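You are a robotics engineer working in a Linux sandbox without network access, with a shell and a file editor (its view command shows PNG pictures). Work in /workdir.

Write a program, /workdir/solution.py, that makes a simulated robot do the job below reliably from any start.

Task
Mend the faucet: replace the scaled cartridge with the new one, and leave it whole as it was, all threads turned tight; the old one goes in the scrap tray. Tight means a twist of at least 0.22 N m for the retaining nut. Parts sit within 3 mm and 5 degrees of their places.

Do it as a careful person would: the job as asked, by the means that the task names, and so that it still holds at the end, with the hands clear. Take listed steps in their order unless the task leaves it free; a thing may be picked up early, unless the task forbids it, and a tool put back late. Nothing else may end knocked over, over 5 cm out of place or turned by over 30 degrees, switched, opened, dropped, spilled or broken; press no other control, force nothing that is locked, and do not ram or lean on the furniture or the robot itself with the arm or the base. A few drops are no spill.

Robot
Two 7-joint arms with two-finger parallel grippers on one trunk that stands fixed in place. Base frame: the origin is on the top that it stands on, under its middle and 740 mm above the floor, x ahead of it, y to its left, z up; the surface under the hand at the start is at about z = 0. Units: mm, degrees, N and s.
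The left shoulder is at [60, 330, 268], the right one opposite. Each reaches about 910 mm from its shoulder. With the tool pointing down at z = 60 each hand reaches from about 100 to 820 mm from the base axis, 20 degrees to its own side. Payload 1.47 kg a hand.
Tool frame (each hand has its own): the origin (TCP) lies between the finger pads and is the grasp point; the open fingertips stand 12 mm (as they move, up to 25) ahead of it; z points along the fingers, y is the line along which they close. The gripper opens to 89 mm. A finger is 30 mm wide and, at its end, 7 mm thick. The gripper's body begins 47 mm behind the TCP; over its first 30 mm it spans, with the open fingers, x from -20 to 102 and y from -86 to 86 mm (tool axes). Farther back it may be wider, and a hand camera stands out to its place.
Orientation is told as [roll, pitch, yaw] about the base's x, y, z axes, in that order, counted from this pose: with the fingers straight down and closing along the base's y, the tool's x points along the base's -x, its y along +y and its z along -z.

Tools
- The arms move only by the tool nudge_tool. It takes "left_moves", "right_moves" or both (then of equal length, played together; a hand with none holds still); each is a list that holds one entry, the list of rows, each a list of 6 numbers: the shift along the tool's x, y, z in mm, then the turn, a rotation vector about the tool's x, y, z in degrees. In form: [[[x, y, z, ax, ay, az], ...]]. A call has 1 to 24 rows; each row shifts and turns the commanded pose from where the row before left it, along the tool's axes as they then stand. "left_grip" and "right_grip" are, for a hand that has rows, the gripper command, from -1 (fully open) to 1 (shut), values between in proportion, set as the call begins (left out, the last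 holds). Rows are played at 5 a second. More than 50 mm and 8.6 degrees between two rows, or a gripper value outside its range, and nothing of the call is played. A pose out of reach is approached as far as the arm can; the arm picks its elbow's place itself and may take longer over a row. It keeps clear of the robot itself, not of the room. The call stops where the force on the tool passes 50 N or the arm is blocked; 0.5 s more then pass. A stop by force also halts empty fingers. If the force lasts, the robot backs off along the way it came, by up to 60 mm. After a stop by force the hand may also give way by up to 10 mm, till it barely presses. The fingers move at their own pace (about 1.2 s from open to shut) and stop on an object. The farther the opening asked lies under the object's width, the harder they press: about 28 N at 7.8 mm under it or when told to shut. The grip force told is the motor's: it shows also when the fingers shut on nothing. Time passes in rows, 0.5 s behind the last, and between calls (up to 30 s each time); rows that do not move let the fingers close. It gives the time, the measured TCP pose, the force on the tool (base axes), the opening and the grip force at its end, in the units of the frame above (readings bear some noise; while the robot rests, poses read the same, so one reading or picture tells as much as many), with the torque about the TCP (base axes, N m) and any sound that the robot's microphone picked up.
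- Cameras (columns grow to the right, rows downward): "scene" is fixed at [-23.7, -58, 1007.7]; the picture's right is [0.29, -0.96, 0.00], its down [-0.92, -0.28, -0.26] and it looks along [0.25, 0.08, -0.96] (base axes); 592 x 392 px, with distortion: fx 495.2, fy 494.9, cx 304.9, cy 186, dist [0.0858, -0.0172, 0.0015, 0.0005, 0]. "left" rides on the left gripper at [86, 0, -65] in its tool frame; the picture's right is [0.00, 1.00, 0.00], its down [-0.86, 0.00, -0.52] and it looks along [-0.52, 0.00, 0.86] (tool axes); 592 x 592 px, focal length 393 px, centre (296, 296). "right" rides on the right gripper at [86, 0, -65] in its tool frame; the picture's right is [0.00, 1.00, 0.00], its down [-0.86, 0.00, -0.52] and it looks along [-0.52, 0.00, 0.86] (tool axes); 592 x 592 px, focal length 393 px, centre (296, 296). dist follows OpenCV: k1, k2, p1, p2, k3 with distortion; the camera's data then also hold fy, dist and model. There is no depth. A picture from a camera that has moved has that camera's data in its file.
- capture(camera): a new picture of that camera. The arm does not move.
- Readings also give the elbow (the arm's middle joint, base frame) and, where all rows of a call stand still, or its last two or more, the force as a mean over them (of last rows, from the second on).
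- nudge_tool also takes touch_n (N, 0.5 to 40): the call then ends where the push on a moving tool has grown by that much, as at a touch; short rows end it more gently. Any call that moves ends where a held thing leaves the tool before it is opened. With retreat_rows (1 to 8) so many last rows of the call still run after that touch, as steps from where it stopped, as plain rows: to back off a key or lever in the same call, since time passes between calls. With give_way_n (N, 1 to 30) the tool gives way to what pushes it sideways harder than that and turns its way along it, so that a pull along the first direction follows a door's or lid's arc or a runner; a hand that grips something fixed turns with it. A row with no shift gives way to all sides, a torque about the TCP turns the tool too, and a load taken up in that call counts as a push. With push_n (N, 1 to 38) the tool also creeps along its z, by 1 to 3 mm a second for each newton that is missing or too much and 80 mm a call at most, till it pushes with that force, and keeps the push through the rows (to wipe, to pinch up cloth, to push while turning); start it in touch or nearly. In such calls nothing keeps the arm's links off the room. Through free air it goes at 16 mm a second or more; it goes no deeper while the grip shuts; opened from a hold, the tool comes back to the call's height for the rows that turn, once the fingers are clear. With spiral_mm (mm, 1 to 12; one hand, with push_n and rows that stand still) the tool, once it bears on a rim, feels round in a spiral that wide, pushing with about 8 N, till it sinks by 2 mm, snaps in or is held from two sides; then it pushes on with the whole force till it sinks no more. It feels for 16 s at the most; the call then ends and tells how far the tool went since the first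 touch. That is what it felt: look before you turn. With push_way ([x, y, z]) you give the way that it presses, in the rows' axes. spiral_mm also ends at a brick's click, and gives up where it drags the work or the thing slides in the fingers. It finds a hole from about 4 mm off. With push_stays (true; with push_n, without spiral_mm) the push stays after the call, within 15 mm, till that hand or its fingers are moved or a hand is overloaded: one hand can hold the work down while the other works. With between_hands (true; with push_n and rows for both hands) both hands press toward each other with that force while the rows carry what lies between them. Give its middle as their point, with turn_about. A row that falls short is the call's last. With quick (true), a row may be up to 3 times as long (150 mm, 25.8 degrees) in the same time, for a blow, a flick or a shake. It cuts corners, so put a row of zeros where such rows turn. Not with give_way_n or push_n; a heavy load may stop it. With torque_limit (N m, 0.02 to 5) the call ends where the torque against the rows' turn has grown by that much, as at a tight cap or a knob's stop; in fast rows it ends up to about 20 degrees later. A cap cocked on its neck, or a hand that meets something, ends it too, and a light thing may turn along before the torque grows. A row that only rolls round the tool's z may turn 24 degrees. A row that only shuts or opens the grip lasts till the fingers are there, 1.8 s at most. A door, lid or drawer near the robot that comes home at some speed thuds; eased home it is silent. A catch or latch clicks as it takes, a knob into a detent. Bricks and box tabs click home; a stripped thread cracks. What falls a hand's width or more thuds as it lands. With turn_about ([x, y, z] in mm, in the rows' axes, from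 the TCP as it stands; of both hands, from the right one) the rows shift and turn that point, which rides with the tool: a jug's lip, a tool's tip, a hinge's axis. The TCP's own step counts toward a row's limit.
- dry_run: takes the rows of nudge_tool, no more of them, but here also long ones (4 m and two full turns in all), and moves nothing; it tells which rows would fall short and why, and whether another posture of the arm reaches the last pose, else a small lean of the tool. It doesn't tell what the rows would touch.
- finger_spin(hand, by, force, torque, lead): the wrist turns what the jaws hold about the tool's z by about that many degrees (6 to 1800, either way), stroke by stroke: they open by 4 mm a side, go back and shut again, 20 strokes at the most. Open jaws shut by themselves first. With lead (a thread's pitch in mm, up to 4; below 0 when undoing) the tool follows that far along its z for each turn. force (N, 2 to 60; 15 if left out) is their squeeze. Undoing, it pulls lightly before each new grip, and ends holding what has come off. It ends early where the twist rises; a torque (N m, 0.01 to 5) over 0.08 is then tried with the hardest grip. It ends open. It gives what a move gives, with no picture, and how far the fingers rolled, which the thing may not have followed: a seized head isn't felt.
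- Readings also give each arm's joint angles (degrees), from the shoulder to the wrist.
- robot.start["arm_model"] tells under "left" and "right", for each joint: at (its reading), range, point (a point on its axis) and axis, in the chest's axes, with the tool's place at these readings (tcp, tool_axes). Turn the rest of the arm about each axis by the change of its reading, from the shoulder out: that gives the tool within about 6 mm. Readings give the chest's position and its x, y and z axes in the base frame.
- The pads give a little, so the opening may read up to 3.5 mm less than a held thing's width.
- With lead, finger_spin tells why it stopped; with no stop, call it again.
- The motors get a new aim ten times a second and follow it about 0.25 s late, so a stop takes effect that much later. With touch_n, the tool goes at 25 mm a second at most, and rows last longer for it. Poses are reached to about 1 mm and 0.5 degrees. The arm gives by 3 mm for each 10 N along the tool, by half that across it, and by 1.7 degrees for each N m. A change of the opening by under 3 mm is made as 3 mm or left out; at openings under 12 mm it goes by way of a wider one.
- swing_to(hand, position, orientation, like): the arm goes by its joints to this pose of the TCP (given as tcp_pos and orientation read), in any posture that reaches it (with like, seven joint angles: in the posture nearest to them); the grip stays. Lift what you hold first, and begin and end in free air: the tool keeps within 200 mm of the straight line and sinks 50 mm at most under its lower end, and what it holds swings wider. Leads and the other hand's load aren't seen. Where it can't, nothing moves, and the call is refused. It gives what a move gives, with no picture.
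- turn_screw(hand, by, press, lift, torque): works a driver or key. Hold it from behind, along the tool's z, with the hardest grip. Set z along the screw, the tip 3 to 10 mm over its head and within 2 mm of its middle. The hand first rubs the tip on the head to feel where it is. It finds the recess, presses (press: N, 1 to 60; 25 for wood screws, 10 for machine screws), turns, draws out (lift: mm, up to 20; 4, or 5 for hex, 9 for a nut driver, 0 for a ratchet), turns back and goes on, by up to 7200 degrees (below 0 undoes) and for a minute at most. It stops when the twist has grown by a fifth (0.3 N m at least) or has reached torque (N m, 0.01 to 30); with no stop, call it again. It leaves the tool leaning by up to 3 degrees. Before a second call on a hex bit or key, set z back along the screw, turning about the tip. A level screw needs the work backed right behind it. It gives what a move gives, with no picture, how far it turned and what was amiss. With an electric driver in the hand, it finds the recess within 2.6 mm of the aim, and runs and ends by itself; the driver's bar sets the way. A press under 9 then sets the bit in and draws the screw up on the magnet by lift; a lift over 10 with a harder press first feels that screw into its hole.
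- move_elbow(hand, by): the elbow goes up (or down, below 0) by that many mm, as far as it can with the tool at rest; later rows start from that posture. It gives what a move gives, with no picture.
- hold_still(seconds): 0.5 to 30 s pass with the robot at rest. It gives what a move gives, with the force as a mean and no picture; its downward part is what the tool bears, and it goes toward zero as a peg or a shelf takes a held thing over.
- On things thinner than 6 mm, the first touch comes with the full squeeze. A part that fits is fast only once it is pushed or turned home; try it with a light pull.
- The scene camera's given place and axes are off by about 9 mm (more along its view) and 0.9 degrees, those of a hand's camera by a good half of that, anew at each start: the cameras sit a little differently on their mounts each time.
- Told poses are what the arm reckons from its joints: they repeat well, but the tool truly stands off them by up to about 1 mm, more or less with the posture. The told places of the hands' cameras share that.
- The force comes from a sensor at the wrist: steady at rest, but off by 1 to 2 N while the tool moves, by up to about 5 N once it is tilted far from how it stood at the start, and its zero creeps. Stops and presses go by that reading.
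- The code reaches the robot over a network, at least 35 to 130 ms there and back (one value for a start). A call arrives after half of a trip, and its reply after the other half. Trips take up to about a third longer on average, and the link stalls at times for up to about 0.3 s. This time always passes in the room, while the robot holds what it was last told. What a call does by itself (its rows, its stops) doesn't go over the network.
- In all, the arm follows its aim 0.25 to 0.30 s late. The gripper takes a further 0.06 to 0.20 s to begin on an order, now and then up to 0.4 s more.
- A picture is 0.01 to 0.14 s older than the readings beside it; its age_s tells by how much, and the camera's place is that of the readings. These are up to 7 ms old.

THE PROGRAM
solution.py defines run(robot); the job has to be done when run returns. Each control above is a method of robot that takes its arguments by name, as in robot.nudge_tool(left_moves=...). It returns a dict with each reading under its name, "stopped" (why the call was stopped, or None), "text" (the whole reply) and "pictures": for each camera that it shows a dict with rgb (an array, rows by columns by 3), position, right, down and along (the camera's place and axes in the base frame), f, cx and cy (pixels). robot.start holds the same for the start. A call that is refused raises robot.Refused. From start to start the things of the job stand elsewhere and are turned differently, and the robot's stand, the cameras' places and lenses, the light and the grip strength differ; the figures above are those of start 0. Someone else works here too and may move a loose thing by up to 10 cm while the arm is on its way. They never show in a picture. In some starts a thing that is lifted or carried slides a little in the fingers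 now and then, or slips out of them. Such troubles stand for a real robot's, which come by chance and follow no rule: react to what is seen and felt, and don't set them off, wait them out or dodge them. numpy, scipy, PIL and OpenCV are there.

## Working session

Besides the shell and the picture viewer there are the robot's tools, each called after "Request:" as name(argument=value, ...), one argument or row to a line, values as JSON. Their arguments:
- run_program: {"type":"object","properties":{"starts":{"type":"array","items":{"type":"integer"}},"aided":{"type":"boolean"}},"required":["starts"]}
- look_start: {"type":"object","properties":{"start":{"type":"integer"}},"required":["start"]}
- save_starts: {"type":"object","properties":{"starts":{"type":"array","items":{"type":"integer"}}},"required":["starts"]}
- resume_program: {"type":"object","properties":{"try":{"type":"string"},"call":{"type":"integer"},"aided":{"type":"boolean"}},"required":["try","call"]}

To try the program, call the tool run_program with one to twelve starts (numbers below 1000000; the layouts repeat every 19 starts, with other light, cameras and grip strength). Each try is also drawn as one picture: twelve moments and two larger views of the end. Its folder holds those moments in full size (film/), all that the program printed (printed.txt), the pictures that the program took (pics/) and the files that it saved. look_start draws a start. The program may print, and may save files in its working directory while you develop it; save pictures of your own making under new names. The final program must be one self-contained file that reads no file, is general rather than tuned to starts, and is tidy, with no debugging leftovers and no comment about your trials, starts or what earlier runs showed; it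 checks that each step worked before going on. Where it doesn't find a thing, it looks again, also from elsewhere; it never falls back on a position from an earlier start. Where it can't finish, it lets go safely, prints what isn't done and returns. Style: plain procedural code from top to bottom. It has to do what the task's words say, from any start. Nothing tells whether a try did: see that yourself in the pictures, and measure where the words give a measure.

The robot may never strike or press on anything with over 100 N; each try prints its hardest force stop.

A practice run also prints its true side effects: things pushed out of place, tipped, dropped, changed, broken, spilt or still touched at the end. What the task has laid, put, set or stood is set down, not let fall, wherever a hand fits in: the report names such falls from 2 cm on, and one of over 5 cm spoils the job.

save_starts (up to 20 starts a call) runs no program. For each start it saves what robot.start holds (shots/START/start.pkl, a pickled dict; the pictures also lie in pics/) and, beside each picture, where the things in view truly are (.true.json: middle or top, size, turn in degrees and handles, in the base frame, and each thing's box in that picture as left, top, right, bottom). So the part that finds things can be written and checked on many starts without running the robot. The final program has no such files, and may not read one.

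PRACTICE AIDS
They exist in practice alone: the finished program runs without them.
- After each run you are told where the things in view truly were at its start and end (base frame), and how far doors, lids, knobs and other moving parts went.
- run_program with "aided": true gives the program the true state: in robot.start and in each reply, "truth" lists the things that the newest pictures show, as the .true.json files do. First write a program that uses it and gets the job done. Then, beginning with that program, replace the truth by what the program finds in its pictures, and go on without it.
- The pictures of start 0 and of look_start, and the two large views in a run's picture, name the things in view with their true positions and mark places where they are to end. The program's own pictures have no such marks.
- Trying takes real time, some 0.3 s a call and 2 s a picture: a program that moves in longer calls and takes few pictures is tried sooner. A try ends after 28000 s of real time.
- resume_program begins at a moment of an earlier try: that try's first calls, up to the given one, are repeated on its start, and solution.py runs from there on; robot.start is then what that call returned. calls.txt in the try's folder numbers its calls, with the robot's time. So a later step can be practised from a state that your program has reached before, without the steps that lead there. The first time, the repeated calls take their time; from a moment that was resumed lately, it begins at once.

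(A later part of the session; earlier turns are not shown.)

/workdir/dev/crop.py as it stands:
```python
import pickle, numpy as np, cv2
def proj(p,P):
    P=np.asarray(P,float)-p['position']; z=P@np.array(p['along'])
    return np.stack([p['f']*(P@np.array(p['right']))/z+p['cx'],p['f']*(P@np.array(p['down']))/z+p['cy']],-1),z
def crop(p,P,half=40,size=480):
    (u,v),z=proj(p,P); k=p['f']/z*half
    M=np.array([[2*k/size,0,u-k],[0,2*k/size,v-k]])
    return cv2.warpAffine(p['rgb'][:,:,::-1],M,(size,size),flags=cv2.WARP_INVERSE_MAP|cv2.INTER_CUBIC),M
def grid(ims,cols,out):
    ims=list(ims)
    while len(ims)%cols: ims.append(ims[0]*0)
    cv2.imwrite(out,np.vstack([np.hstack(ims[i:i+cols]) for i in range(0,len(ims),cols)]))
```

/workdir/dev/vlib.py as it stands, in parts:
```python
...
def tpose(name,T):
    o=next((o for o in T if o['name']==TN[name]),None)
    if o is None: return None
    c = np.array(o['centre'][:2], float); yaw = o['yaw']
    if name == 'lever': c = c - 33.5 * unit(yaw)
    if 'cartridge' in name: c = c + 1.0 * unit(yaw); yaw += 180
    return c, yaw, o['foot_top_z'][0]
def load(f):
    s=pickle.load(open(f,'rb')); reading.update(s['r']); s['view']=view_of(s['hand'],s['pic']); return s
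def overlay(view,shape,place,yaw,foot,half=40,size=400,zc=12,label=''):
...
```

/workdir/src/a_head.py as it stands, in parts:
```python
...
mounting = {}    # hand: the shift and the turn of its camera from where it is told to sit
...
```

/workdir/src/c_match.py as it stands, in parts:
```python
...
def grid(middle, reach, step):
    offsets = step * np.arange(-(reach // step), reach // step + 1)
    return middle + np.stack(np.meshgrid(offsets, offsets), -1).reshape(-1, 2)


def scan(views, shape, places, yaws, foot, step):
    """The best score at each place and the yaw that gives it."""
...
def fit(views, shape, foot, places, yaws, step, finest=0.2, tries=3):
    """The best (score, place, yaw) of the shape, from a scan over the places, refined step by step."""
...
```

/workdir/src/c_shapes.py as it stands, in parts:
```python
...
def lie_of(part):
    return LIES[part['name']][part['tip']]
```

Request:
run_program(
  starts=[151,154,160,161,162,163,164,165,166,167,168,156],
  aided=true,
)

```text
start 151: the program ran to its end; ended at 845 s after 514 calls; force stops 0; side effects: none; picture: runs/033_start151/film.png
truly, at the start (base frame, mm): cartridge middle [85.0, 23.0, 37.0], turned -175.0 degrees; dome cover middle [253.0, 0.0, 97.0], turned -70.0 degrees; faucet lever middle [264.0, -32.0, 119.0], turned -70.0 degrees; faucet scrap top [267.0, -197.0, 4.0], turned -106.0 degrees; leaflet middle [537.0, -70.0, 133.0], turned -99.0 degrees; scrap tray middle [267.0, -197.0, 13.0], turned -106.0 degrees
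truly, at the end (base frame, mm): dome cover middle [253.0, 0.0, 97.0], turned -70.0 degrees; faucet lever middle [264.0, -32.0, 119.0], turned -70.0 degrees; scaled cartridge middle [266.0, -195.0, 41.0], turned -60.0 degrees; faucet scrap top [267.0, -197.0, 4.0], turned -106.0 degrees
Beginning anew: the lever slipped from the fingers.
Beginning anew: the lever slipped from the fingers.
Beginning anew: the lever slipped from the fingers.
The nut is turned with 0.44 N m.
The faucet is mended.

start 154: the program ran to its end; ended at 919 s after 486 calls; force stops 1, the hardest at 50 N; side effects: none; picture: runs/033_start154/film.png
truly, at the start (base frame, mm): cartridge middle [202.0, 329.0, 37.0], turned 22.0 degrees; dome cover middle [285.0, 210.0, 97.0], turned -115.0 degrees; faucet lever middle [271.0, 180.0, 119.0], turned -115.0 degrees; leaflet middle [499.0, 65.0, 133.0], turned -144.0 degrees
truly, at the end (base frame, mm): cartridge middle [163.0, 274.0, 37.0], turned 30.0 degrees; retaining nut middle [285.0, 210.0, 91.0], turned -115.0 degrees; dome cover middle [285.0, 210.0, 97.0], turned -115.0 degrees; faucet lever middle [215.0, 367.0, 16.0], turned 109.0 degrees; scaled cartridge middle [285.0, 211.0, 83.0], turned -115.0 degrees; faucet scrap top [264.0, 31.0, 4.0], turned -117.0 degrees
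Beginning anew: the lever slipped from the fingers.
Beginning anew: the left arm is held up on its way.
Beginning anew: the left arm is held up on its way.
Giving up: the lever does not get to its place. Not done: take the lever off; take the dome cover off; unscrew the retaining nut; put the old cartridge into the tray; put the new cartridge in; screw the retaining nut tight; put the dome cover on; put the lever on

start 160: the program ran to its end; ended at 449 s after 504 calls; force stops 0; side effects: none; picture: runs/033_start160/film.png
truly, at the start (base frame, mm): cartridge middle [42.0, 103.0, 37.0], turned 54.0 degrees; dome cover middle [214.0, -139.0, 97.0], turned -25.0 degrees; faucet lever middle [245.0, -153.0, 119.0], turned -25.0 degrees; faucet scrap top [353.0, -282.0, 4.0], turned -10.0 degrees; leaflet middle [363.0, 20.0, 133.0], turned -42.0 degrees; scrap tray middle [353.0, -282.0, 13.0], turned -10.0 degrees
truly, at the end (base frame, mm): cartridge middle [42.0, 103.0, 37.0], turned 54.0 degrees; dome cover middle [215.0, -139.0, 98.0], turned -36.0 degrees; faucet lever middle [350.0, -422.0, 12.0], turned -20.0 degrees; scaled cartridge middle [213.0, -139.0, 83.0], turned -25.0 degrees; faucet scrap top [353.0, -282.0, 4.0], turned -10.0 degrees
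Beginning anew: the dome slipped from the fingers.
Giving up: the dome is not to be found. Not done: take the dome cover off; unscrew the retaining nut; put the old cartridge into the tray; put the new cartridge in; screw the retaining nut tight; put the dome cover on; put the lever on

start 161: the program ran to its end; ended at 1149 s after 674 calls; force stops 0; side effects: none; picture: runs/033_start161/film.png
truly, at the start (base frame, mm): dome cover middle [285.0, -210.0, 97.0], turned -25.0 degrees; faucet lever middle [315.0, -224.0, 119.0], turned -25.0 degrees; faucet scrap top [387.0, -368.0, 4.0], turned -51.0 degrees; leaflet middle [540.0, -91.0, 133.0], turned -48.0 degrees; scrap tray middle [387.0, -368.0, 13.0], turned -51.0 degrees
truly, at the end (base frame, mm): dome cover middle [285.0, -210.0, 97.0], turned -25.0 degrees; faucet lever middle [316.0, -223.0, 119.0], turned -24.0 degrees; scaled cartridge middle [388.0, -365.0, 41.0], turned -90.0 degrees; faucet scrap top [387.0, -368.0, 4.0], turned -51.0 degrees
Beginning anew: the lever slipped from the fingers.
The nut is turned with 0.40 N m.
The faucet is mended.

start 162: the program ran to its end; ended at 2033 s after 1126 calls; force stops 0; side effects: pressed on back window with the arm or base; picture: runs/033_start162/film.png
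truly, at the start (base frame, mm): cartridge middle [235.0, -342.0, 37.0], turned -104.0 degrees; dome cover middle [285.0, -210.0, 97.0], turned -25.0 degrees; faucet lever middle [315.0, -224.0, 119.0], turned -25.0 degrees; faucet scrap top [425.0, -464.0, 4.0], turned -58.0 degrees; leaflet middle [454.0, -28.0, 133.0], turned -37.0 degrees; scrap tray middle [425.0, -464.0, 13.0], turned -58.0 degrees
truly, at the end (base frame, mm): cartridge middle [284.0, -209.0, 83.0], turned -26.0 degrees; dome cover middle [285.0, -210.0, 97.0], turned -24.0 degrees; faucet lever middle [490.0, -321.0, 12.0], turned 0.0 degrees; scaled cartridge middle [422.0, -463.0, 41.0], turned -20.0 degrees; faucet scrap top [425.0, -464.0, 4.0], turned -58.0 degrees
Beginning anew: the lever slipped from the fingers.
Beginning anew: the lever slipped from the fingers.
Beginning anew: the lever slipped from the fingers.
Beginning anew: the lever slipped from the fingers.
The nut is turned with 0.38 N m.
Beginning anew: the lever slipped from the fingers.
Giving up: the lever does not get to its place. Not done: put the lever on

start 163: the program ran to its end; ended at 1560 s after 999 calls; force stops 0; side effects: none; picture: runs/033_start163/film.png
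truly, at the start (base frame, mm): cartridge middle [79.0, 70.0, 37.0], turned 79.0 degrees; dome cover middle [214.0, -139.0, 97.0], turned -25.0 degrees; faucet lever middle [245.0, -153.0, 119.0], turned -25.0 degrees; faucet scrap top [397.0, -349.0, 4.0], turned -18.0 degrees; leaflet middle [367.0, 31.0, 133.0], turned -44.0 degrees; scrap tray middle [397.0, -349.0, 13.0], turned -18.0 degrees
truly, at the end (base frame, mm): cartridge middle [214.0, -139.0, 83.0], turned -24.0 degrees; retaining nut middle [214.0, -139.0, 91.0], turned -31.0 degrees; dome cover middle [196.0, 77.0, 23.0], turned -59.0 degrees; faucet lever middle [324.0, -453.0, 12.0], turned -60.0 degrees; scaled cartridge middle [398.0, -348.0, 41.0], turned -90.0 degrees; faucet scrap top [397.0, -349.0, 4.0], turned -18.0 degrees
Beginning anew: the lever slipped from the fingers.
Beginning anew: the right arm is held up on its way.
The nut is turned with 0.36 N m.
Beginning anew: the dome slipped from the fingers.
Beginning anew: the dome slipped from the fingers.
Beginning anew: the left arm is held up on its way.
Giving up: there is no free spot for the dome. Not done: put the dome cover on; put the lever on

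start 164: the program ran to its end; ended at 405 s after 195 calls; force stops 0; side effects: none; picture: runs/033_start164/film.png
truly, at the start (base frame, mm): cartridge middle [234.0, 259.0, 37.0], turned 58.0 degrees; dome cover middle [203.0, 100.0, 97.0], turned -70.0 degrees; faucet lever middle [214.0, 69.0, 119.0], turned -70.0 degrees; faucet scrap top [222.0, -186.0, 4.0], turned -121.0 degrees; leaflet middle [552.0, 48.0, 133.0], turned -86.0 degrees; scrap tray middle [222.0, -186.0, 13.0], turned -121.0 degrees
truly, at the end (base frame, mm): cartridge middle [234.0, 259.0, 37.0], turned 58.0 degrees; dome cover middle [203.0, 100.0, 97.0], turned -70.0 degrees; faucet lever middle [343.0, 111.0, 12.0], turned -62.0 degrees; scaled cartridge middle [203.0, 101.0, 83.0], turned -70.0 degrees; faucet scrap top [222.0, -186.0, 4.0], turned -121.0 degrees
Beginning anew: the lever slipped from the fingers.
Giving up: the lever can not be pinned down. Not done: take the lever off; take the dome cover off; unscrew the retaining nut; put the old cartridge into the tray; put the new cartridge in; screw the retaining nut tight; put the dome cover on; put the lever on

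start 165: the program ran to its end; ended at 740 s after 508 calls; force stops 0; side effects: none; picture: runs/033_start165/film.png
truly, at the start (base frame, mm): cartridge middle [186.0, 151.0, 37.0], turned -98.0 degrees; dome cover middle [253.0, -50.0, 97.0], turned -70.0 degrees; faucet lever middle [264.0, -82.0, 119.0], turned -70.0 degrees; faucet scrap top [290.0, -281.0, 4.0], turned -76.0 degrees; leaflet middle [544.0, -121.0, 133.0], turned -75.0 degrees; scrap tray middle [290.0, -281.0, 13.0], turned -76.0 degrees
truly, at the end (base frame, mm): cartridge middle [253.0, -49.0, 83.0], turned -70.0 degrees; retaining nut middle [253.0, -50.0, 91.0], turned -86.0 degrees; dome cover middle [253.0, -50.0, 97.0], turned -70.0 degrees; faucet lever middle [263.0, -82.0, 119.0], turned -72.0 degrees; scaled cartridge middle [296.0, -280.0, 41.0], turned -160.0 degrees; faucet scrap top [290.0, -281.0, 4.0], turned -76.0 degrees
Beginning anew: the new cartridge slipped from the fingers.
Beginning anew: the new cartridge slipped from the fingers.
The nut is turned with 0.52 N m.
The faucet is mended.

start 166: the program ran to its end; ended at 963 s after 638 calls; force stops 0; side effects: none; picture: runs/033_start166/film.png
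truly, at the start (base frame, mm): cartridge middle [134.0, -95.0, 37.0], turned 156.0 degrees; dome cover middle [285.0, -210.0, 97.0], turned -25.0 degrees; faucet lever middle [315.0, -224.0, 119.0], turned -25.0 degrees; faucet scrap top [466.0, -390.0, 4.0], turned -68.0 degrees; leaflet middle [423.0, -35.0, 133.0], turned -38.0 degrees; scrap tray middle [466.0, -390.0, 13.0], turned -68.0 degrees
truly, at the end (base frame, mm): cartridge middle [283.0, -209.0, 83.0], turned -26.0 degrees; retaining nut middle [285.0, -210.0, 91.0], turned -52.0 degrees; dome cover middle [285.0, -210.0, 97.0], turned -2.0 degrees; faucet lever middle [315.0, -224.0, 119.0], turned -25.0 degrees; scaled cartridge middle [466.0, -391.0, 22.0], turned -70.0 degrees; faucet scrap top [467.0, -393.0, 4.0], turned -67.0 degrees
Beginning anew: the dome slipped from the fingers.
Beginning anew: the dome slipped from the fingers.
Beginning anew: the old cartridge slipped from the fingers.
Beginning anew: the new cartridge slipped from the fingers.
The nut is turned with 0.45 N m.
The faucet is mended.

start 167: the program ran to its end; ended at 795 s after 543 calls; force stops 0; side effects: none; picture: runs/033_start167/film.png
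truly, at the start (base frame, mm): cartridge middle [95.0, 72.0, 37.0], turned -107.0 degrees; dome cover middle [214.0, -139.0, 97.0], turned -25.0 degrees; faucet lever middle [245.0, -153.0, 119.0], turned -25.0 degrees; faucet scrap top [333.0, -399.0, 4.0], turned -58.0 degrees; leaflet middle [379.0, 9.0, 133.0], turned -45.0 degrees; scrap tray middle [333.0, -399.0, 13.0], turned -58.0 degrees
truly, at the end (base frame, mm): cartridge middle [214.0, -138.0, 83.0], turned -24.0 degrees; retaining nut middle [248.0, -61.0, 18.0], turned 27.0 degrees; dome cover middle [410.0, -287.0, 9.0], turned -40.0 degrees; faucet lever middle [-65.0, -138.0, 12.0], turned -20.0 degrees; scaled cartridge middle [334.0, -396.0, 41.0], turned -110.0 degrees; faucet scrap top [333.0, -399.0, 4.0], turned -58.0 degrees; leaflet middle [379.0, 9.0, 133.0], turned -45.0 degrees
Beginning anew: the lever slipped from the fingers.
Beginning anew: the lever slipped from the fingers.
Beginning anew: the nut slipped from the fingers.
Giving up: there is no free spot for the nut. Not done: screw the retaining nut tight; put the dome cover on; put the lever on

start 168: the program ran to its end; ended at 877 s after 512 calls; force stops 0; side effects: none; picture: runs/033_start168/film.png
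truly, at the start (base frame, mm): cartridge middle [256.0, 271.0, 37.0], turned -66.0 degrees; dome cover middle [253.0, 0.0, 97.0], turned -70.0 degrees; faucet lever middle [264.0, -31.0, 119.0], turned -70.0 degrees; faucet scrap top [261.0, -284.0, 4.0], turned -77.0 degrees; leaflet middle [577.0, 42.0, 133.0], turned -78.0 degrees; scrap tray middle [261.0, -284.0, 13.0], turned -77.0 degrees
truly, at the end (base frame, mm): cartridge middle [256.0, 271.0, 37.0], turned -66.0 degrees; dome cover middle [253.0, 0.0, 97.0], turned -70.0 degrees; faucet lever middle [438.0, -38.0, 16.0], turned -41.0 degrees; scaled cartridge middle [253.0, 1.0, 83.0], turned -70.0 degrees; faucet scrap top [310.0, -244.0, 4.0], turned -83.0 degrees
Beginning anew: the lever slipped from the fingers.
Giving up: no hand can get at the lever. Not done: take the lever off; take the dome cover off; unscrew the retaining nut; put the old cartridge into the tray; put the new cartridge in; screw the retaining nut tight; put the dome cover on; put the lever on

start 156: the program ran to its end; ended at 684 s after 451 calls; force stops 0; side effects: none; picture: runs/033_start156/film.png
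truly, at the start (base frame, mm): cartridge middle [147.0, 125.0, 37.0], turned 109.0 degrees; dome cover middle [253.0, -150.0, 97.0], turned -70.0 degrees; faucet lever middle [264.0, -181.0, 119.0], turned -70.0 degrees; leaflet middle [472.0, -172.0, 133.0], turned -86.0 degrees
truly, at the end (base frame, mm): cartridge middle [253.0, -149.0, 83.0], turned -70.0 degrees; retaining nut middle [253.0, -150.0, 91.0], turned 141.0 degrees; dome cover middle [253.0, -150.0, 97.0], turned -70.0 degrees; faucet lever middle [229.0, 90.0, 12.0], turned 147.0 degrees; scaled cartridge middle [200.0, -471.0, 41.0], turned -134.0 degrees; faucet scrap top [191.0, -440.0, 4.0], turned -106.0 degrees
Beginning anew: the old cartridge slipped from the fingers.
The nut is turned with 0.40 N m.
Beginning anew: the lever slipped from the fingers.
Giving up: no hand can get at the lever. Not done: put the lever on
```

```bash
cd /workdir && python3 dev/summ.py 033 | cut -c1-700; cat dev/finds.py; python3 dev/finds.py 033 | cut -c1-220 | head -80
```

```text
151 18 L:lever *po TUMBLE L:lever TUMBLE find L:lever TUMBLE find L:lever st27 *po L:dome st26 L:nut st37 L:old st86 find nokey L:new st65 L:new in128 UNSEEN find L:nut in120 pr127 L:dome in114 *sn pr131 find L:lever in135 *sn pr156
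154 2 L:lever *po TUMBLE find dr82 find OOR OOR !L:lever find dr53 find dr44 find! OOR OOR OOR OOR find find dr49 find !L:lever find dr53 find dr50 find !L:lever find !L:lever find !L:lever find !L:lever find !L:lever
156 4 R:lever *po st26 R:dome *po st25 R:nut st36 R:old TUMBLE find R:old st86 find nokey R:new in128 R:nut in120 pr128 R:dome in115 *sn pr132 R:lever TUMBLE !R:lever !R:lever find
160 8 R:lever *po st27 R:dome *po TUMBLE find !L:dome OOR OOR OOR OOR OOR OOR OOR OOR OOR OOR find OOR !L:dome OOR OOR OOR OOR find !R:dome find dr40 find! find! find! OOR OOR OOR find! find!
161 9 R:lever TUMBLE *po R:lever st26 R:dome *po st25 R:nut st36 R:old st85 find nokey R:new in128 R:nut in120 pr126 R:dome in114 *sn pr131 find dr53 find dr52 find dr53 find dr52 OOR OOR OOR find dr53 find dr52 find dr53 find dr52 find dr49 find R:lever in136 *sn pr155
162 10 R:lever *po *th DROP find dr52 find R:lever TUMBLE find R:lever TUMBLE find R:lever TUMBLE find R:lever st25 *po R:dome st26 R:nut st36 R:old st93 find R:new in128 R:nut in120 pr127 R:dome in115 *sn pr131 find R:lever OOR OOR LEANT OOR LEANT OOR LEANT LEANT OOR OOR OOR OOR OOR st26 R:lever LEANT OOR OOR st30 R:lever LEANT OOR OOR st29 R:lever LEANT OOR OOR st26 R:lever LEANT OOR OOR st28 R:lever LEANT OOR OOR st26 R:lever LEANT OOR OOR st31 R:lever LEANT OOR LEANT LEANT OOR st38 R:lever DROP find R:lever st32 find R:lever LEANT OOR OOR st25 R:lever LEANT OOR LEANT LEANT OOR st26 R:lever LEANT OOR OOR st26 R:lever LEANT OOR LEANT OOR st32 R:lever LEANT OOR OOR st25 R:lever LEANT OOR OO
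163 11 R:lever *po TUMBLE *th find dr52 find dr52 find dr53 find dr53 find dr52 find dr53 find dr53 find dr53 find dr52 find dr53 find dr49 find R:lever OOR OOR st25 R:dome *po st25 R:nut st37 R:old st86 find nokey R:new in128 R:nut in120 pr126 R:dome TUMBLE find dr43 find L:dome TUMBLE find OOR OOR OOR L:dome OOR OOR le197 *th
164 12 L:lever *po TUMBLE find UNSEEN find UNSEEN find UNSEEN find UNSEEN find UNSEEN find UNSEEN find UNSEEN find UNSEEN
165 13 R:lever *po st27 R:dome *po st26 R:nut st37 R:old st86 find nokey R:new TUMBLE find R:new TUMBLE find R:new st81 find R:new in128 R:nut in120 pr127 UNSEEN find R:dome in115 *sn pr130 R:lever in135 *sn pr156
166 14 R:lever *po st27 R:dome *po TUMBLE find R:dome TUMBLE find R:dome st26 R:nut st37 R:old TUMBLE find dr62 find! OOR OOR OOR OOR OOR find find R:old st30 find R:old st33 find nokey R:new DROP find R:new st82 find R:new in128 R:nut in121 pr127 find R:dome in115 *sn pr130 R:lever in135 *sn pr156
167 15 R:lever *po TUMBLE R:lever TUMBLE !R:lever !R:lever find dr50 OOR find L:lever st26 R:dome *po st26 R:nut TUMBLE find R:nut st37 R:old st86 find R:new in128 OOR OOR OOR OOR OOR OOR OOR OOR find OOR R:nut OOR OOR le226 *th OOR OOR OOR OOR OOR OOR OOR
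168 16 L:lever *po TUMBLE find dr65 find dr43 find dr66 find dr43 find dr46 find dr43 find dr47 find dr43 find! find find !L:lever find dr50 find! find find
import sys,glob,re,ast
TN = {'lever': 'faucet lever', 'dome': 'dome cover', 'nut': 'retaining nut', 'old cartridge': 'scaled cartridge', 'new cartridge': 'cartridge'}
for d in sorted(glob.glob(f'runs/{sys.argv[1]}_start*')):
    T={}; last=None; sc=''; snaps=[]
    for l in open(d+'/log.txt'):
        m=re.match(r'\d+ +snap (\d+) (\w+) (\[.*\])?',l)
        if m:
            snaps.append(m[1])
            if m[3]:
                for o in ast.literal_eval(m[3]): T[o[0]]=o[1:]
        if '## best_score' in l: sc=l.split()[2]
        m=re.match(r' +## find (\w+) (\[.*\])',l)
        if m:
            p=ast.literal_eval(m[2])[0]; t=T.get(TN[p[0]])
            key=(p[0],m[1],p[4],round(p[1][0]/5),round(p[1][1]/5))
            if key!=last: print(d[-3:],'p'+snaps[-1],m[1][0],sc,p[0][:5],p[1],p[2],int(p[3]),'tip',p[4],'| true',t)
            last=key
151 p13 T 0.61 lever [258.7, 149.1] 349 0 tip 0 | true ([291.0, 142.0], 0.0, -12.0, 0)
151 p24 T 0.54 new c [84.1, 23.6] 471 0 tip 0 | true ([85.0, 23.0], 0.0, -175.0, 0)
151 p30 T 0.7 nut [368.8, -55.0] 42 0 tip 0 | true ([368.0, -56.0], 0.0, -49.0, 0)
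151 p35 T 0.58 lever [299.1, 165.9] 320 0 tip 0 | true ([324.0, 143.0], 0.0, -40.0, 0)
154 p13 T 0.37 lever [185.4, 320.0] 214 0 tip 2 | true ([215.0, 367.0], -13.0, 109.0, 90)
154 p15 T 0.39 lever [96.0, 190.8] 308 0 tip 1 | true ([215.0, 367.0], -13.0, 109.0, 90)
154 p18 T 0.42 lever [86.6, 165.8] 215 4 tip 1 | true ([215.0, 367.0], -13.0, 109.0, 90)
154 p21 T 0.36 lever [33.4, 121.7] 40 4 tip 1 | true ([215.0, 367.0], -13.0, 109.0, 90)
154 p24 F 0.32 lever [71.7, 89.6] 40 4 tip 1 | true ([215.0, 367.0], -13.0, 109.0, 90)
154 p30 T 0.55 lever [246.6, 109.7] 59 0 tip 3 | true ([215.0, 367.0], -13.0, 109.0, 90)
154 p33 T 0.35 lever [120.6, 171.6] 310 4 tip 1 | true ([215.0, 367.0], -13.0, 109.0, 90)
154 p36 T 0.35 lever [148.9, 160.7] 211 0 tip 1 | true ([215.0, 367.0], -13.0, 109.0, 90)
154 p39 T 0.36 lever [161.4, 141.0] 200 0 tip 1 | true ([215.0, 367.0], -13.0, 109.0, 90)
154 p42 T 0.37 lever [107.6, 59.3] 36 0 tip 1 | true ([215.0, 367.0], -13.0, 109.0, 90)
154 p45 T 0.44 lever [157.3, 60.5] 37 0 tip 1 | true ([215.0, 367.0], -13.0, 109.0, 90)
154 p48 T 0.42 lever [167.9, 43.7] 51 0 tip 1 | true ([215.0, 367.0], -13.0, 109.0, 90)
154 p51 T 0.36 lever [179.5, 34.9] 52 0 tip 1 | true ([215.0, 367.0], -13.0, 109.0, 90)
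154 p53 T 0.41 lever [245.4, 92.4] 226 0 tip 2 | true ([215.0, 367.0], -13.0, 109.0, 90)
154 p56 T 0.37 lever [198.9, 13.3] 63 0 tip 1 | true ([215.0, 367.0], -13.0, 109.0, 90)
156 p16 T 0.33 old c [200.0, -471.8] 470 4 tip 0 | true ([201.0, -472.0], 4.0, 144.0, 0)
156 p21 T 0.58 new c [145.5, 127.9] 470 0 tip 0 | true ([147.0, 125.0], 0.0, 109.0, 0)
156 p28 T 0.41 lever [278.6, -189.9] 281 19 tip 2 | true ([229.0, 90.0], 0.0, 147.0, 0)
160 p13 T 0.38 dome [240.1, -187.3] 335 19 tip 1 | true ([215.0, -139.0], 89.0, -36.0, 0)
160 p16 T 0.41 dome [271.4, -131.3] 335 19 tip 1 | true ([215.0, -139.0], 89.0, -36.0, 0)
160 p18 T 0.49 dome [140.1, -112.3] 335 19 tip 1 | true ([215.0, -139.0], 89.0, -36.0, 0)
160 p21 T 0.48 dome [330.4, -145.7] 335 0 tip 1 | true ([215.0, -139.0], 89.0, -36.0, 0)
160 p24 F 0.21 dome [377.4, -162.8] 335 0 tip 1 | true ([215.0, -139.0], 89.0, -36.0, 0)
161 p16 T 0.53 new c [157.4, -71.8] 514 0 tip 0 | true ([160.0, -72.0], 0.0, 158.0, 0)
161 p22 T 0.59 lever [317.7, 32.9] 68 0 tip 0 | true ([332.0, 63.0], 0.0, 66.0, 0)
161 p26 T 0.56 lever [316.0, 32.6] 66 0 tip 0 | true ([331.0, 63.0], 0.0, 66.0, 0)
161 p34 T 0.55 lever [310.4, 34.7] 64 0 tip 0 | true ([326.0, 65.0], 0.0, 64.0, 0)
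161 p46 T 0.69 lever [302.9, 39.4] 64 0 tip 0 | true ([318.0, 70.0], 0.0, 63.0, 0)
161 p50 T 0.55 lever [300.4, 40.2] 63 0 tip 0 | true ([316.0, 70.0], 0.0, 63.0, 0)
161 p58 T 0.53 lever [250.3, 44.0] 63 0 tip 0 | true ([266.0, 74.0], 0.0, 63.0, 0)
162 p13 T 0.56 lever [263.8, -54.0] 343 0 tip 1 | true ([298.0, -64.0], 0.0, -17.0, 180)
162 p16 T 0.62 lever [216.0, -53.4] 343 0 tip 1 | true ([250.0, -63.0], 0.0, -18.0, 180)
162 p19 T 0.61 lever [175.8, -38.9] 332 0 tip 1 | true ([207.0, -54.0], 0.0, -28.0, 180)
162 p22 T 0.52 lever [154.9, -48.2] 346 0 tip 1 | true ([189.0, -57.0], 0.0, -16.0, 180)
162 p25 T 0.58 lever [157.8, -49.0] 346 0 tip 1 | true ([192.0, -57.0], 0.0, -14.0, 180)
162 p31 T 0.56 new c [232.9, -343.2] 514 0 tip 0 | true ([235.0, -342.0], 0.0, -104.0, 0)
162 p37 T 0.57 lever [119.7, -58.8] -1 0 tip 1 | true ([155.0, -59.0], 0.0, 0.0, 180)
162 p40 T 0.67 lever [444.2, -312.6] 0 0 tip 1 | true ([479.0, -314.0], 0.0, -1.0, 180)
162 p43 T 0.66 lever [450.0, -315.4] 2 0 tip 1 | true ([485.0, -316.0], 0.0, 1.0, 180)
163 p13 T 0.61 lever [287.0, -78.3] 127 0 tip 1 | true ([267.0, -51.0], 0.0, 128.0, 180)
163 p16 T 0.71 lever [325.0, -108.5] 127 0 tip 1 | true ([304.0, -81.0], 0.0, 127.0, 180)
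163 p19 T 0.63 lever [295.4, -82.0] 128 0 tip 1 | true ([274.0, -54.0], 0.0, 127.0, 180)
163 p22 T 0.64 lever [258.7, -48.9] 127 0 tip 1 | true ([238.0, -21.0], 0.0, 127.0, 180)
163 p25 T 0.64 lever [296.0, -80.2] 128 0 tip 1 | true ([276.0, -52.0], 0.0, 127.0, 180)
163 p28 T 0.6 lever [259.9, -47.4] 128 0 tip 1 | true ([239.0, -19.0], 0.0, 128.0, 180)
163 p31 T 0.68 lever [296.0, -75.5] 129 0 tip 1 | true ([274.0, -48.0], 0.0, 129.0, 180)
163 p34 T 0.63 lever [260.2, -42.4] 129 0 tip 1 | true ([238.0, -15.0], 0.0, 129.0, 180)
163 p37 T 0.67 lever [223.2, -9.6] 128 0 tip 1 | true ([202.0, 18.0], 0.0, 128.0, 180)
163 p40 T 0.5 lever [194.6, 18.8] 127 0 tip 1 | true ([173.0, 46.0], 0.0, 127.0, 180)
163 p43 T 0.56 lever [155.3, 50.3] 127 0 tip 1 | true ([134.0, 79.0], 0.0, 126.0, 180)
163 p46 T 0.57 lever [176.9, 14.5] 128 0 tip 1 | true ([156.0, 42.0], 0.0, 128.0, 180)
163 p52 T 0.56 new c [80.2, 71.1] 514 0 tip 0 | true ([79.0, 70.0], 0.0, 79.0, 0)
163 p58 T 0.62 dome [355.5, -131.7] 0 0 tip 1 | true ([355.0, -130.0], 0.0, -57.0, 180)
163 p61 T 0.65 dome [389.1, -158.2] 0 0 tip 1 | true ([389.0, -156.0], 0.0, -58.0, 180)
164 p13 T 0.4 lever [328.1, 141.9] 297 0 tip 0 | true ([343.0, 111.0], 0.0, -62.0, 0)
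164 p21 T 0.53 lever [327.4, 142.5] 298 0 tip 0 | true ([343.0, 111.0], 0.0, -62.0, 0)
164 p25 T 0.48 lever [327.8, 142.5] 298 0 tip 0 | true ([343.0, 111.0], 0.0, -62.0, 0)
165 p16 T 0.53 new c [186.0, 149.0] 471 0 tip 0 | true ([186.0, 151.0], 0.0, -98.0, 0)
165 p20 T 0.52 new c [198.2, 114.2] 81 0 tip 0 | true ([198.0, 117.0], 0.0, -92.0, 0)
165 p24 T 0.45 new c [134.0, -35.3] 90 0 tip 0 | true ([134.0, -34.0], 0.0, -114.0, 0)
165 p34 T 0.67 dome [202.1, 117.7] -60 0 tip 0 | true ([202.0, 118.0], 0.0, -60.0, 0)
166 p13 T 0.73 dome [288.0, -450.7] 335 0 tip 0 | true ([289.0, -451.0], 0.0, -1.0, 0)
166 p23 T 0.34 old c [370.3, -295.8] 126 0 tip 1 | true ([373.0, -295.0], 0.0, -145.0, 86)
166 p26 F 0.32 old c [345.3, -339.1] 126 0 tip 1 | true ([374.0, -304.0], -7.0, -149.0, 90)
166 p32 T 0.51 old c [372.2, -303.4] 122 0 tip 1 | true ([374.0, -304.0], -7.0, -149.0, 90)
166 p38 T 0.41 old c [360.0, -525.7] 119 0 tip 1 | true ([362.0, -525.0], -7.0, -150.0, 90)
166 p43 T 0.52 new c [131.3, -94.4] 518 0 tip 0 | true ([134.0, -95.0], 0.0, 156.0, 0)
166 p47 T 0.51 new c [244.3, -173.3] 333 19 tip 0 | true ([244.0, -174.0], 18.0, 34.0, 0)
166 p51 T 0.54 new c [164.7, -29.5] -150 0 tip 0 | true ([165.0, -30.0], 0.0, 30.0, 0)
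166 p56 T 0.73 dome [284.1, -463.6] -20 0 tip 0 | true ([285.0, -464.0], 0.0, 2.0, 0)
167 p13 T 0.54 lever [87.0, -97.6] 112 0 tip 1 | true ([73.0, -66.0], 0.0, 111.0, 180)
167 p16 T 0.51 lever [80.5, -137.2] 113 0 tip 1 | true ([67.0, -106.0], 0.0, 112.0, 180)
167 p21 T 0.73 nut [125.8, -16.9] -26 0 tip 1 | true ([125.0, -17.0], 0.0, -146.0, 180)
167 p25 T 0.55 new c [96.0, 71.1] 516 0 tip 0 | true ([95.0, 72.0], 0.0, -107.0, 0)
167 p27 T 0.62 nut [5.1, 145.2] 41 0 tip 1 | true ([3.0, 145.0], 0.0, -79.0, 180)
168 p13 T 0.5 lever [452.2, 7.4] 294 0 tip 3 | true ([466.0, -22.0], -13.0, -66.0, 88)
```

```bash
cd /workdir && for r in $(ls runs | cut -c1-3 | sort -u); do python3 dev/summ.py $r 2>/dev/null | grep DROP | sed "s/^/$r /" | grep -o "^[0-9]* [0-9]* [0-9]*\|.\{25\}DROP.\{0,40\}" | tr '\n' '|' ; echo; done | grep -v '^$' | cut -c1-900; ls runs | wc -l
```

```text
024 122 8|*po st26 st37 st86 in128 DROP|
026 140 7|ever *po st27 *po R:dome DROP OOR OOR|026 143 10|27 R:dome *po st25 R:nut DROP DROP R:nut le120|026 144 11|
028 140 7|nd R:dome st30 R:nut *th DROP find !R:nut find R:nut st32 R:old TUMBL|028 142 9|nd L:new st29 find R:new DROP find R:new st32 find R:new *th DROP fin|d R:new in128 find R:nut DROP find R:nut st37 find R:nut LEANT LEANT |T LEANT LEANT st37 R:nut DROP find R:nut DROP find R:nut st38 find R:|T LEANT LEANT st38 R:nut DROP find R:nut st37 find R:nut LEANT LEANT |
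033 162 10|T LEANT OOR st38 R:lever DROP find R:lever st32 find R:lever LEANT OO|033 166 14|ld st33 find nokey R:new DROP find R:new st82 find R:new in128 R:nut |
98
```

```bash
cd /workdir && for d in runs/*; do if [ -f $d/log.txt ]; then grep -B2 "left the tool" $d/log.txt | grep -v press_top | grep -E "^[0-9]+ t" | grep -v "press_top\|retire" | tail -3 | cut -c1-130 | sed "s|^|${d#runs/} |"; fi; done | tail -60; cat dev/vlib.py
```

```text
024_start122 151 t277 lift r [140.7, -19.4, 55.2] o [0.2, 0.4, 179.9] F [-0.2, -0.1, -0.9] Tz -0.02 w 31.9 q [0, -36, 82, 154, 54, 46, 36] 
024_start122 152 t280 into_faucet/travel r [168.0, -63.3, 98.5] o [0.1, -0.2, -126.3] F [-0.1, 0.0, -0.1] Tz -0.02 w 0.0 q [16, -37, 55, 160, 4
026_start140 82 t137 lift r [215.0, -140.7, 161.1] o [-0.1, -0.3, -124.8] F [-0.5, 0.0, -0.3] Tz -0.02 w 46.8 q [48, -43, 2, 164, 2, 59, -6] 
026_start140 85 t143 set_aside/stand/travel r [79.6, 100.0, 48.3] o [-0.3, 0.0, -100.0] F [-0.3, 0.1, -0.2] Tz -0.01 w 32.0 q [64, 12, 22, 137,
026_start143 115 t182 lift r [285.6, -210.5, 128.7] o [0.0, 0.0, -52.8] F [-0.2, -0.4, -1.4] Tz 0.0 w 31.9 q [53, -40, -27, 165, -22, 53, -82] 
026_start143 116 t183 lift r [284.4, -210.8, 142.8] o [0.0, 0.0, -52.8] F [-0.2, -0.1, -1.5] Tz 0.0 w 11.5 q [54, -43, -27, 164, -22, 57, -81] 
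026_start143 117 t184  r [283.7, -210.9, 202.7] o [0.3, -0.1, -52.8] F [-0.4, 0.2, 0.1] Tz 0.0 w 0.0 q [54, -48, -23, 157, -18, 69, -81] 
026_start144 44 t64 lift r [213.9, -137.9, 163.6] o [-0.2, -0.2, 155.5] F [0.1, 0.3, -1.4] Tz -0.01 w 41.7 q [30, -46, 20, 163, 16, 61, 61] 
026_start144 47 t68 set_aside/stand/travel r [320.8, -171.6, 146.5] o [0.0, -0.5, 144.0] F [0.0, 0.0, 0.1] Tz -0.02 w 0.4 q [16, -27, 14, 156, 
028_start140 256 t390 take/lift/travel r [256.3, -354.5, 250.9] o [-1.8, 82.9, -128.5] F [-0.3, 0.0, -0.9] Tz -0.07 w 0.0 q [-15, -100, -92, 17
033_start162 49 t77 set_aside/stand/travel r [239.1, -155.9, 146.4] o [0.3, -0.3, 173.5] F [0.4, 0.3, 0.0] Tz 0.0 w 0.0 q [35, -40, 9, 165, 7, 
033_start166 380 t588 take/lift r [130.4, -94.8, 101.9] o [-0.1, 0.2, -26.9] F [0.2, 0.2, -0.1] Tz 0.0 w 8.7 q [59, -36, 16, 170, 13, 45, -89] 
033_start166 382 t593 into_faucet/travel r [250.2, -173.6, 191.3] o [-0.3, 0.1, -158.2] F [0.1, 0.0, 0.3] Tz 0.01 w 0.0 q [13, -49, 23, 159, 19
import sys,glob,pickle,time,os
sys.path.insert(0,'/workdir/dev')
from scipy.spatial import ConvexHull
from scipy.optimize import least_squares
for n in ('a_head','b_motion','d_room','c_match','c_shapes','c_see','e_job'):
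    if os.path.exists(f'/workdir/src/{n}.py'): exec(compile(open(f'/workdir/src/{n}.py').read(),n,'exec'))
mounting.update({h:np.zeros(6) for h in HANDS})
import crop as CR
TN = {'lever': 'faucet lever', 'dome': 'dome cover', 'nut': 'retaining nut', 'old cartridge': 'scaled cartridge', 'new cartridge': 'cartridge'}
def tpose(name,T):
    o=next((o for o in T if o['name']==TN[name]),None)
    if o is None: return None
    c = np.array(o['centre'][:2], float); yaw = o['yaw']
    if name == 'lever': c = c - 33.5 * unit(yaw)
    if 'cartridge' in name: c = c + 1.0 * unit(yaw); yaw += 180
    return c, yaw, o['foot_top_z'][0]
def load(f):
    s=pickle.load(open(f,'rb')); reading.update(s['r']); s['view']=view_of(s['hand'],s['pic']); return s
def overlay(view,shape,place,yaw,foot,half=40,size=400,zc=12,label=''):
    cam=camera_of(view['picture'],mounting[view['hand']]); o=np.r_[place,foot]
    R=Rotation.from_euler('z',yaw,degrees=True).as_matrix(); sh=in_sight(shape,(cam[0]-o)@R)
    c=project(cam,o+zc*UP); k=393*half/((o+zc*UP-cam[0])@cam[1][2]); s=2*k/size
    im=cv2.warpAffine(view['picture']['rgb'][:,:,::-1],np.array([[s,0,c[0]-k],[0,s,c[1]-k]]),(size,size),flags=cv2.WARP_INVERSE_MAP|cv2.INTER_CUBIC)
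    for p,col in zip((project(cam,o+shape['points'][sh]@R.T)-c+k)/s,shape['colour'][sh]):
        if col<0: cv2.circle(im,(int(round(p[0])),int(round(p[1]))),1,(0,255,0),-1)
    cv2.putText(im,label,(3,14),0,0.45,(0,0,255),1)
    return im
```

```bash
cd /workdir && grep -n "TUMBLE" -B3 -A28 runs/033_start154/log.txt | cut -c1-260 | head -70
```

```text
45-   >> heard: pop
46-50 t73 take/lift l [284.5, 209.6, 163.0] o [-0.1, -0.3, -114.0] F [0.0, 0.0, -0.8] Tz 0.0 w 41.6 q [-31, -67, 52, 158, 48, 81, 51] 
47-53 t88 set_aside/stand/travel l [295.4, 239.1, 168.3] o [0.2, 0.0, -122.2] F [-0.2, 0.0, -0.7] Tz 0.01 w 41.6 q [-34, -64, 49, 159, 44, 78, 39] 
48:   ## TUMBLE lever ['set_aside', 'stand', 'travel'] [295. 240. 169.]
49-54 t89 set_aside/stand/travel l [306.0, 270.0, 155.0] o [0.2, -0.2, -129.8] F [0.1, 0.2, 0.2] Tz 0.01 w 55.5 q [-37, -59, 48, 160, 42, 73, 27] {'grip': -0.25}
50-55 t90  l [305.7, 269.8, 215.5] o [0.3, 0.0, -129.8] F [0.1, 0.1, 0.5] Tz 0.0 w 45.6 q [-38, -61, 40, 153, 35, 82, 28] {'grip': -0.01}
51-58 t92 search/views_round/travel l [354.0, 318.2, 209.1] o [0.1, -0.1, -134.9] F [-0.1, 0.3, 0.8] Tz 0.01 w 88.8 q [-47, -47, 41, 149, 31, 72, 18] {'grip': -1.0}
52-59    snap 11 views_round [('cartridge', [185.0, 325.0], 0.0, 28.0, 0), ('retaining nut', [285.0, 210.0], 80.0, -115.0, 0), ('dome cover', [285.0, 210.0], 88.0, -115.0, 0), ('faucet lever', [215.0, 367.0], -13.0, 109.0, 90), ('scaled cartridge', [285.0, 211
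53-62 t96 search/views_round/travel l [354.4, 222.5, 209.7] o [0.3, 0.2, 135.3] F [-0.1, 0.2, 0.3] Tz 0.01 w 88.8 q [-21, -37, 36, 146, 23, 67, -45] {'grip': -1.0}
54-63    snap 12 views_round [('cartridge', [185.0, 325.0], 0.0, 28.0, 0), ('retaining nut', [285.0, 210.0], 80.0, -115.0, 0), ('dome cover', [285.0, 210.0], 88.0, -115.0, 0), ('faucet lever', [215.0, 367.0], -13.0, 109.0, 90), ('scaled cartridge', [285.0, 211
55-66 t101 search/views_round/travel l [247.3, 235.5, 209.0] o [-0.2, 0.0, 30.2] F [0.0, 0.3, 0.2] Tz 0.0 w 88.8 q [13, -58, 11, 162, 9, 75, -133] {'grip': -1.0}
56-67    snap 13 views_round [('cartridge', [185.0, 325.0], 0.0, 28.0, 0), ('retaining nut', [285.0, 210.0], 80.0, -115.0, 0), ('dome cover', [285.0, 210.0], 88.0, -115.0, 0), ('faucet lever', [215.0, 367.0], -13.0, 109.0, 90), ('scaled cartridge', [285.0, 211
57-   ## best_score 0.37    cpu 0.0
58-   ## find True [('lever', [185.4, 320.0], 214, 0.0, 2)]   cpu 28.3
59-69 t132 choose_grip/retire/travel l [260.1, 110.6, 450.2] o [-0.3, 0.2, 72.5] F [0.0, 0.2, 0.5] Tz 0.0 w 88.8 q [-2, -37, 28, 106, 17, 105, -81] 
60-70 t133 hover_over/choose_grip/retire l [260.0, 110.7, 449.9] o [-0.3, 0.2, 72.5] F [0.0, 0.2, 0.5] Tz 0.0 w 88.8 q [-2, -37, 28, 106, 17, 105, -82] 
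61-71 t136 hover_over/choose_grip/retire l [280.0, 468.1, 598.8] o [0.0, 0.3, 152.1] F [-0.2, 0.1, 0.5] Tz 0.0 w 88.8 q [-30, -15, -1, 65, 0, 130, -59] 
62-72 t136 hover_over/choose_grip/retire l [281.2, 466.6, 599.4] o [-0.1, 0.2, 152.0] F [0.0, -0.1, 0.6] Tz 0.0 w 88.8 q [-30, -15, -1, 64, 0, 130, -59] 
63-75 t140 take/hover_over/travel l [205.6, 320.8, 128.0] o [-0.3, -20.1, -176.4] F [0.0, 0.4, 0.5] Tz 0.03 w 20.8 q [-28, -50, 31, 167, 20, 80, -15] {'grip': 0.53}
64-   ## sight True [('lever', [185.4, 320.0], 214, 0.0, 2)]   cpu 0.0
65-76 t142 take/drag l [197.4, 319.7, 94.3] o [-1.2, -19.9, -176.2] F [-0.3, -0.1, 0.5] Tz 0.03 w 21.2 q [-27, -48, 35, 172, 24, 73, -14] 
66-   >> stops so far: 1, the hardest at 50 N
67-   >> stopped in row 4 (left hand): the force on the tool passed its limit at 50 N (the readings are from after the stop); the commanded pose is now the measured one
68-78 t146 retire/travel l [260.2, 110.2, 450.6] o [-0.2, 0.0, 139.9] F [0.0, 0.1, 0.5] Tz 0.0 w 24.0 q [-14, -40, 33, 105, 22, 108, -20] 
69-   >> stops so far: 1, the hardest at 50 N
70-79 t146 retire l [260.1, 110.4, 450.3] o [-0.2, 0.0, 140.0] F [0.2, 0.2, 0.4] Tz 0.0 w 24.0 q [-14, -40, 33, 105, 22, 108, -20] 
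71-   >> stops so far: 1, the hardest at 50 N
72-80 t149 retire l [280.2, 467.2, 600.5] o [0.0, 0.1, -140.7] F [0.0, 0.2, 0.4] Tz 0.0 w 24.0 q [-40, -15, 5, 64, 1, 130, 5] 
73-   >> stops so far: 1, the hardest at 50 N
74-81 t150 retire l [281.1, 466.5, 599.6] o [0.0, 0.1, -140.6] F [0.0, 0.1, 0.7] Tz 0.0 w 24.0 q [-31, -15, 0, 64, 0, 130, 7] 
75-   >> stops so far: 1, the hardest at 50 N
76-84 t154 take/hover_over/travel l [207.6, 319.8, 127.6] o [0.0, -20.1, -176.2] F [0.2, 0.2, 0.6] Tz 0.02 w 20.8 q [-11, -45, 13, 168, 10, 76, -4] {'grip': 0.53}
```

```bash
cd /workdir && cat > dev/sheet.py <<'E'
import sys,glob,pickle,cv2,numpy as np
# sheet.py RUN_startN nn nn ... -> /tmp/sheet.png
ims=[]
for a in sys.argv[1:]:
    if 'start' in a: d=a; continue
    f=glob.glob(f'/workdir/runs/{d}/p{int(a):02d}_*.pkl')[0]; s=pickle.load(open(f,'rb'))
    im=cv2.resize(s['pic']['rgb'][:,:,::-1],(500,500),interpolation=cv2.INTER_AREA); cv2.putText(im,d[-3:]+' '+a,(5,18),0,0.6,(0,0,255),2); ims.append(im)
while len(ims)%3: ims.append(0*ims[0])
cv2.imwrite('/tmp/sheet.png',np.vstack([np.hstack(ims[i:i+3]) for i in range(0,len(ims),3)]))
E
python3 dev/sheet.py 033_start154 11 12 13 033_start164 13 14 15
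```

```text
(no output)
```

View /tmp/sheet.png

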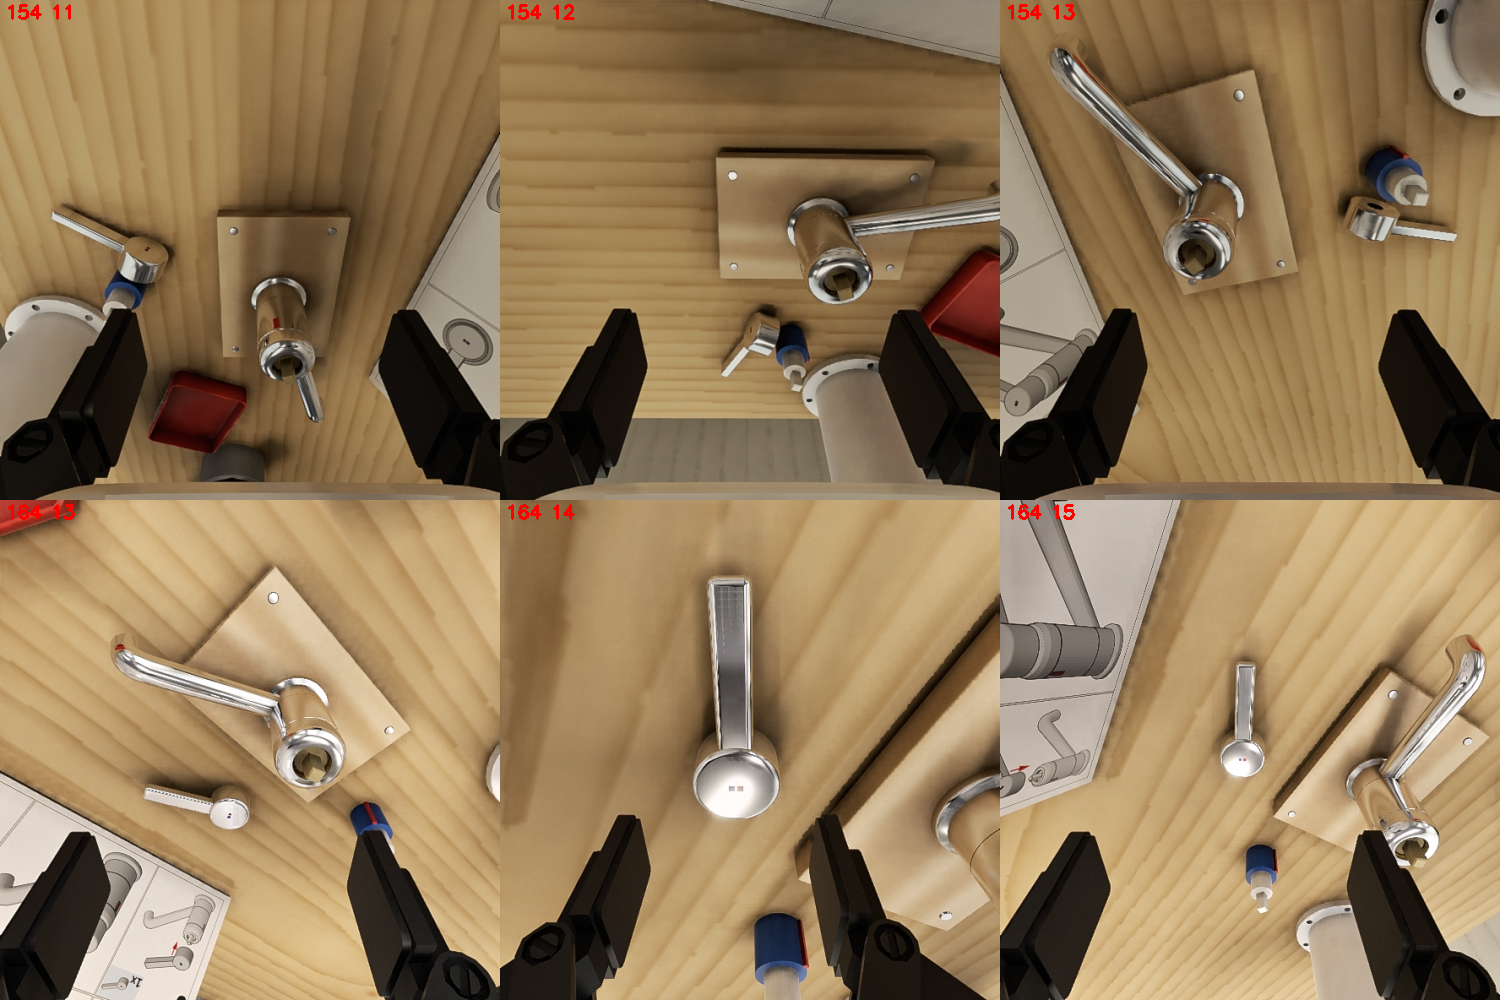

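```bash
cd /workdir && cat > /tmp/v.py <<'E'
exec(open('/workdir/dev/vlib.py').read())
f=glob.glob('runs/033_start164/p14_*')[0]; s=load(f); mounting.update(s['mounting']); s=load(f)
part=s['parts']['lever']; print(part)
shape=lie_of(part)['shape']
yaws=part['yaw']+np.arange(-30,31,10)
r=fit([s['view']],shape,0,grid(part['place'],30,2),yaws,2,tries=1); print(r, tpose('lever',s['truth']))
r3=fit([s['view']],shape,0,grid(part['place'],30,2),yaws,2,tries=3); print(r3)
t=tpose('lever',s['truth'])
print([ (st,scan([s['view']],shape,grid(t[0],3,.5),t[1]+np.arange(-3,3.1,.5),0,st)[0].max()) for st in (.2,.5,1,1.5,2,3)])
cv2.imwrite('/tmp/o.png',np.hstack([overlay(s['view'],shape,r[1],r[2],0,half=100,size=700),overlay(s['view'],shape,t[0],t[1],0,half=100,size=700)]))
E
python3 /tmp/v.py
```

```text
{'name': 'lever', 'kind': 'lever', 'place': array([328.075, 141.9  ]), 'yaw': np.float64(297.0), 'foot': np.float64(0.0), 'tip': 0, 'fitted': False, 'lost': False, 'fallen': True, 'missed': []}
(np.float64(0.25457849909809954), array([327.7  , 142.525]), np.float64(297.625)) (array([327.27270265, 140.57874436]), -62.0, 0.0)
(np.float64(0.25457849909809954), array([327.7  , 142.525]), np.float64(297.625))
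[(0.2, np.float64(0.2573519703536983)), (0.5, np.float64(0.2573519703536983)), (1, np.float64(0.19484978212481122)), (1.5, np.float64(0.19484978212481122)), (2, np.float64(0.1327873694555119)), (3, np.float64(0.1327873694555119))]
```

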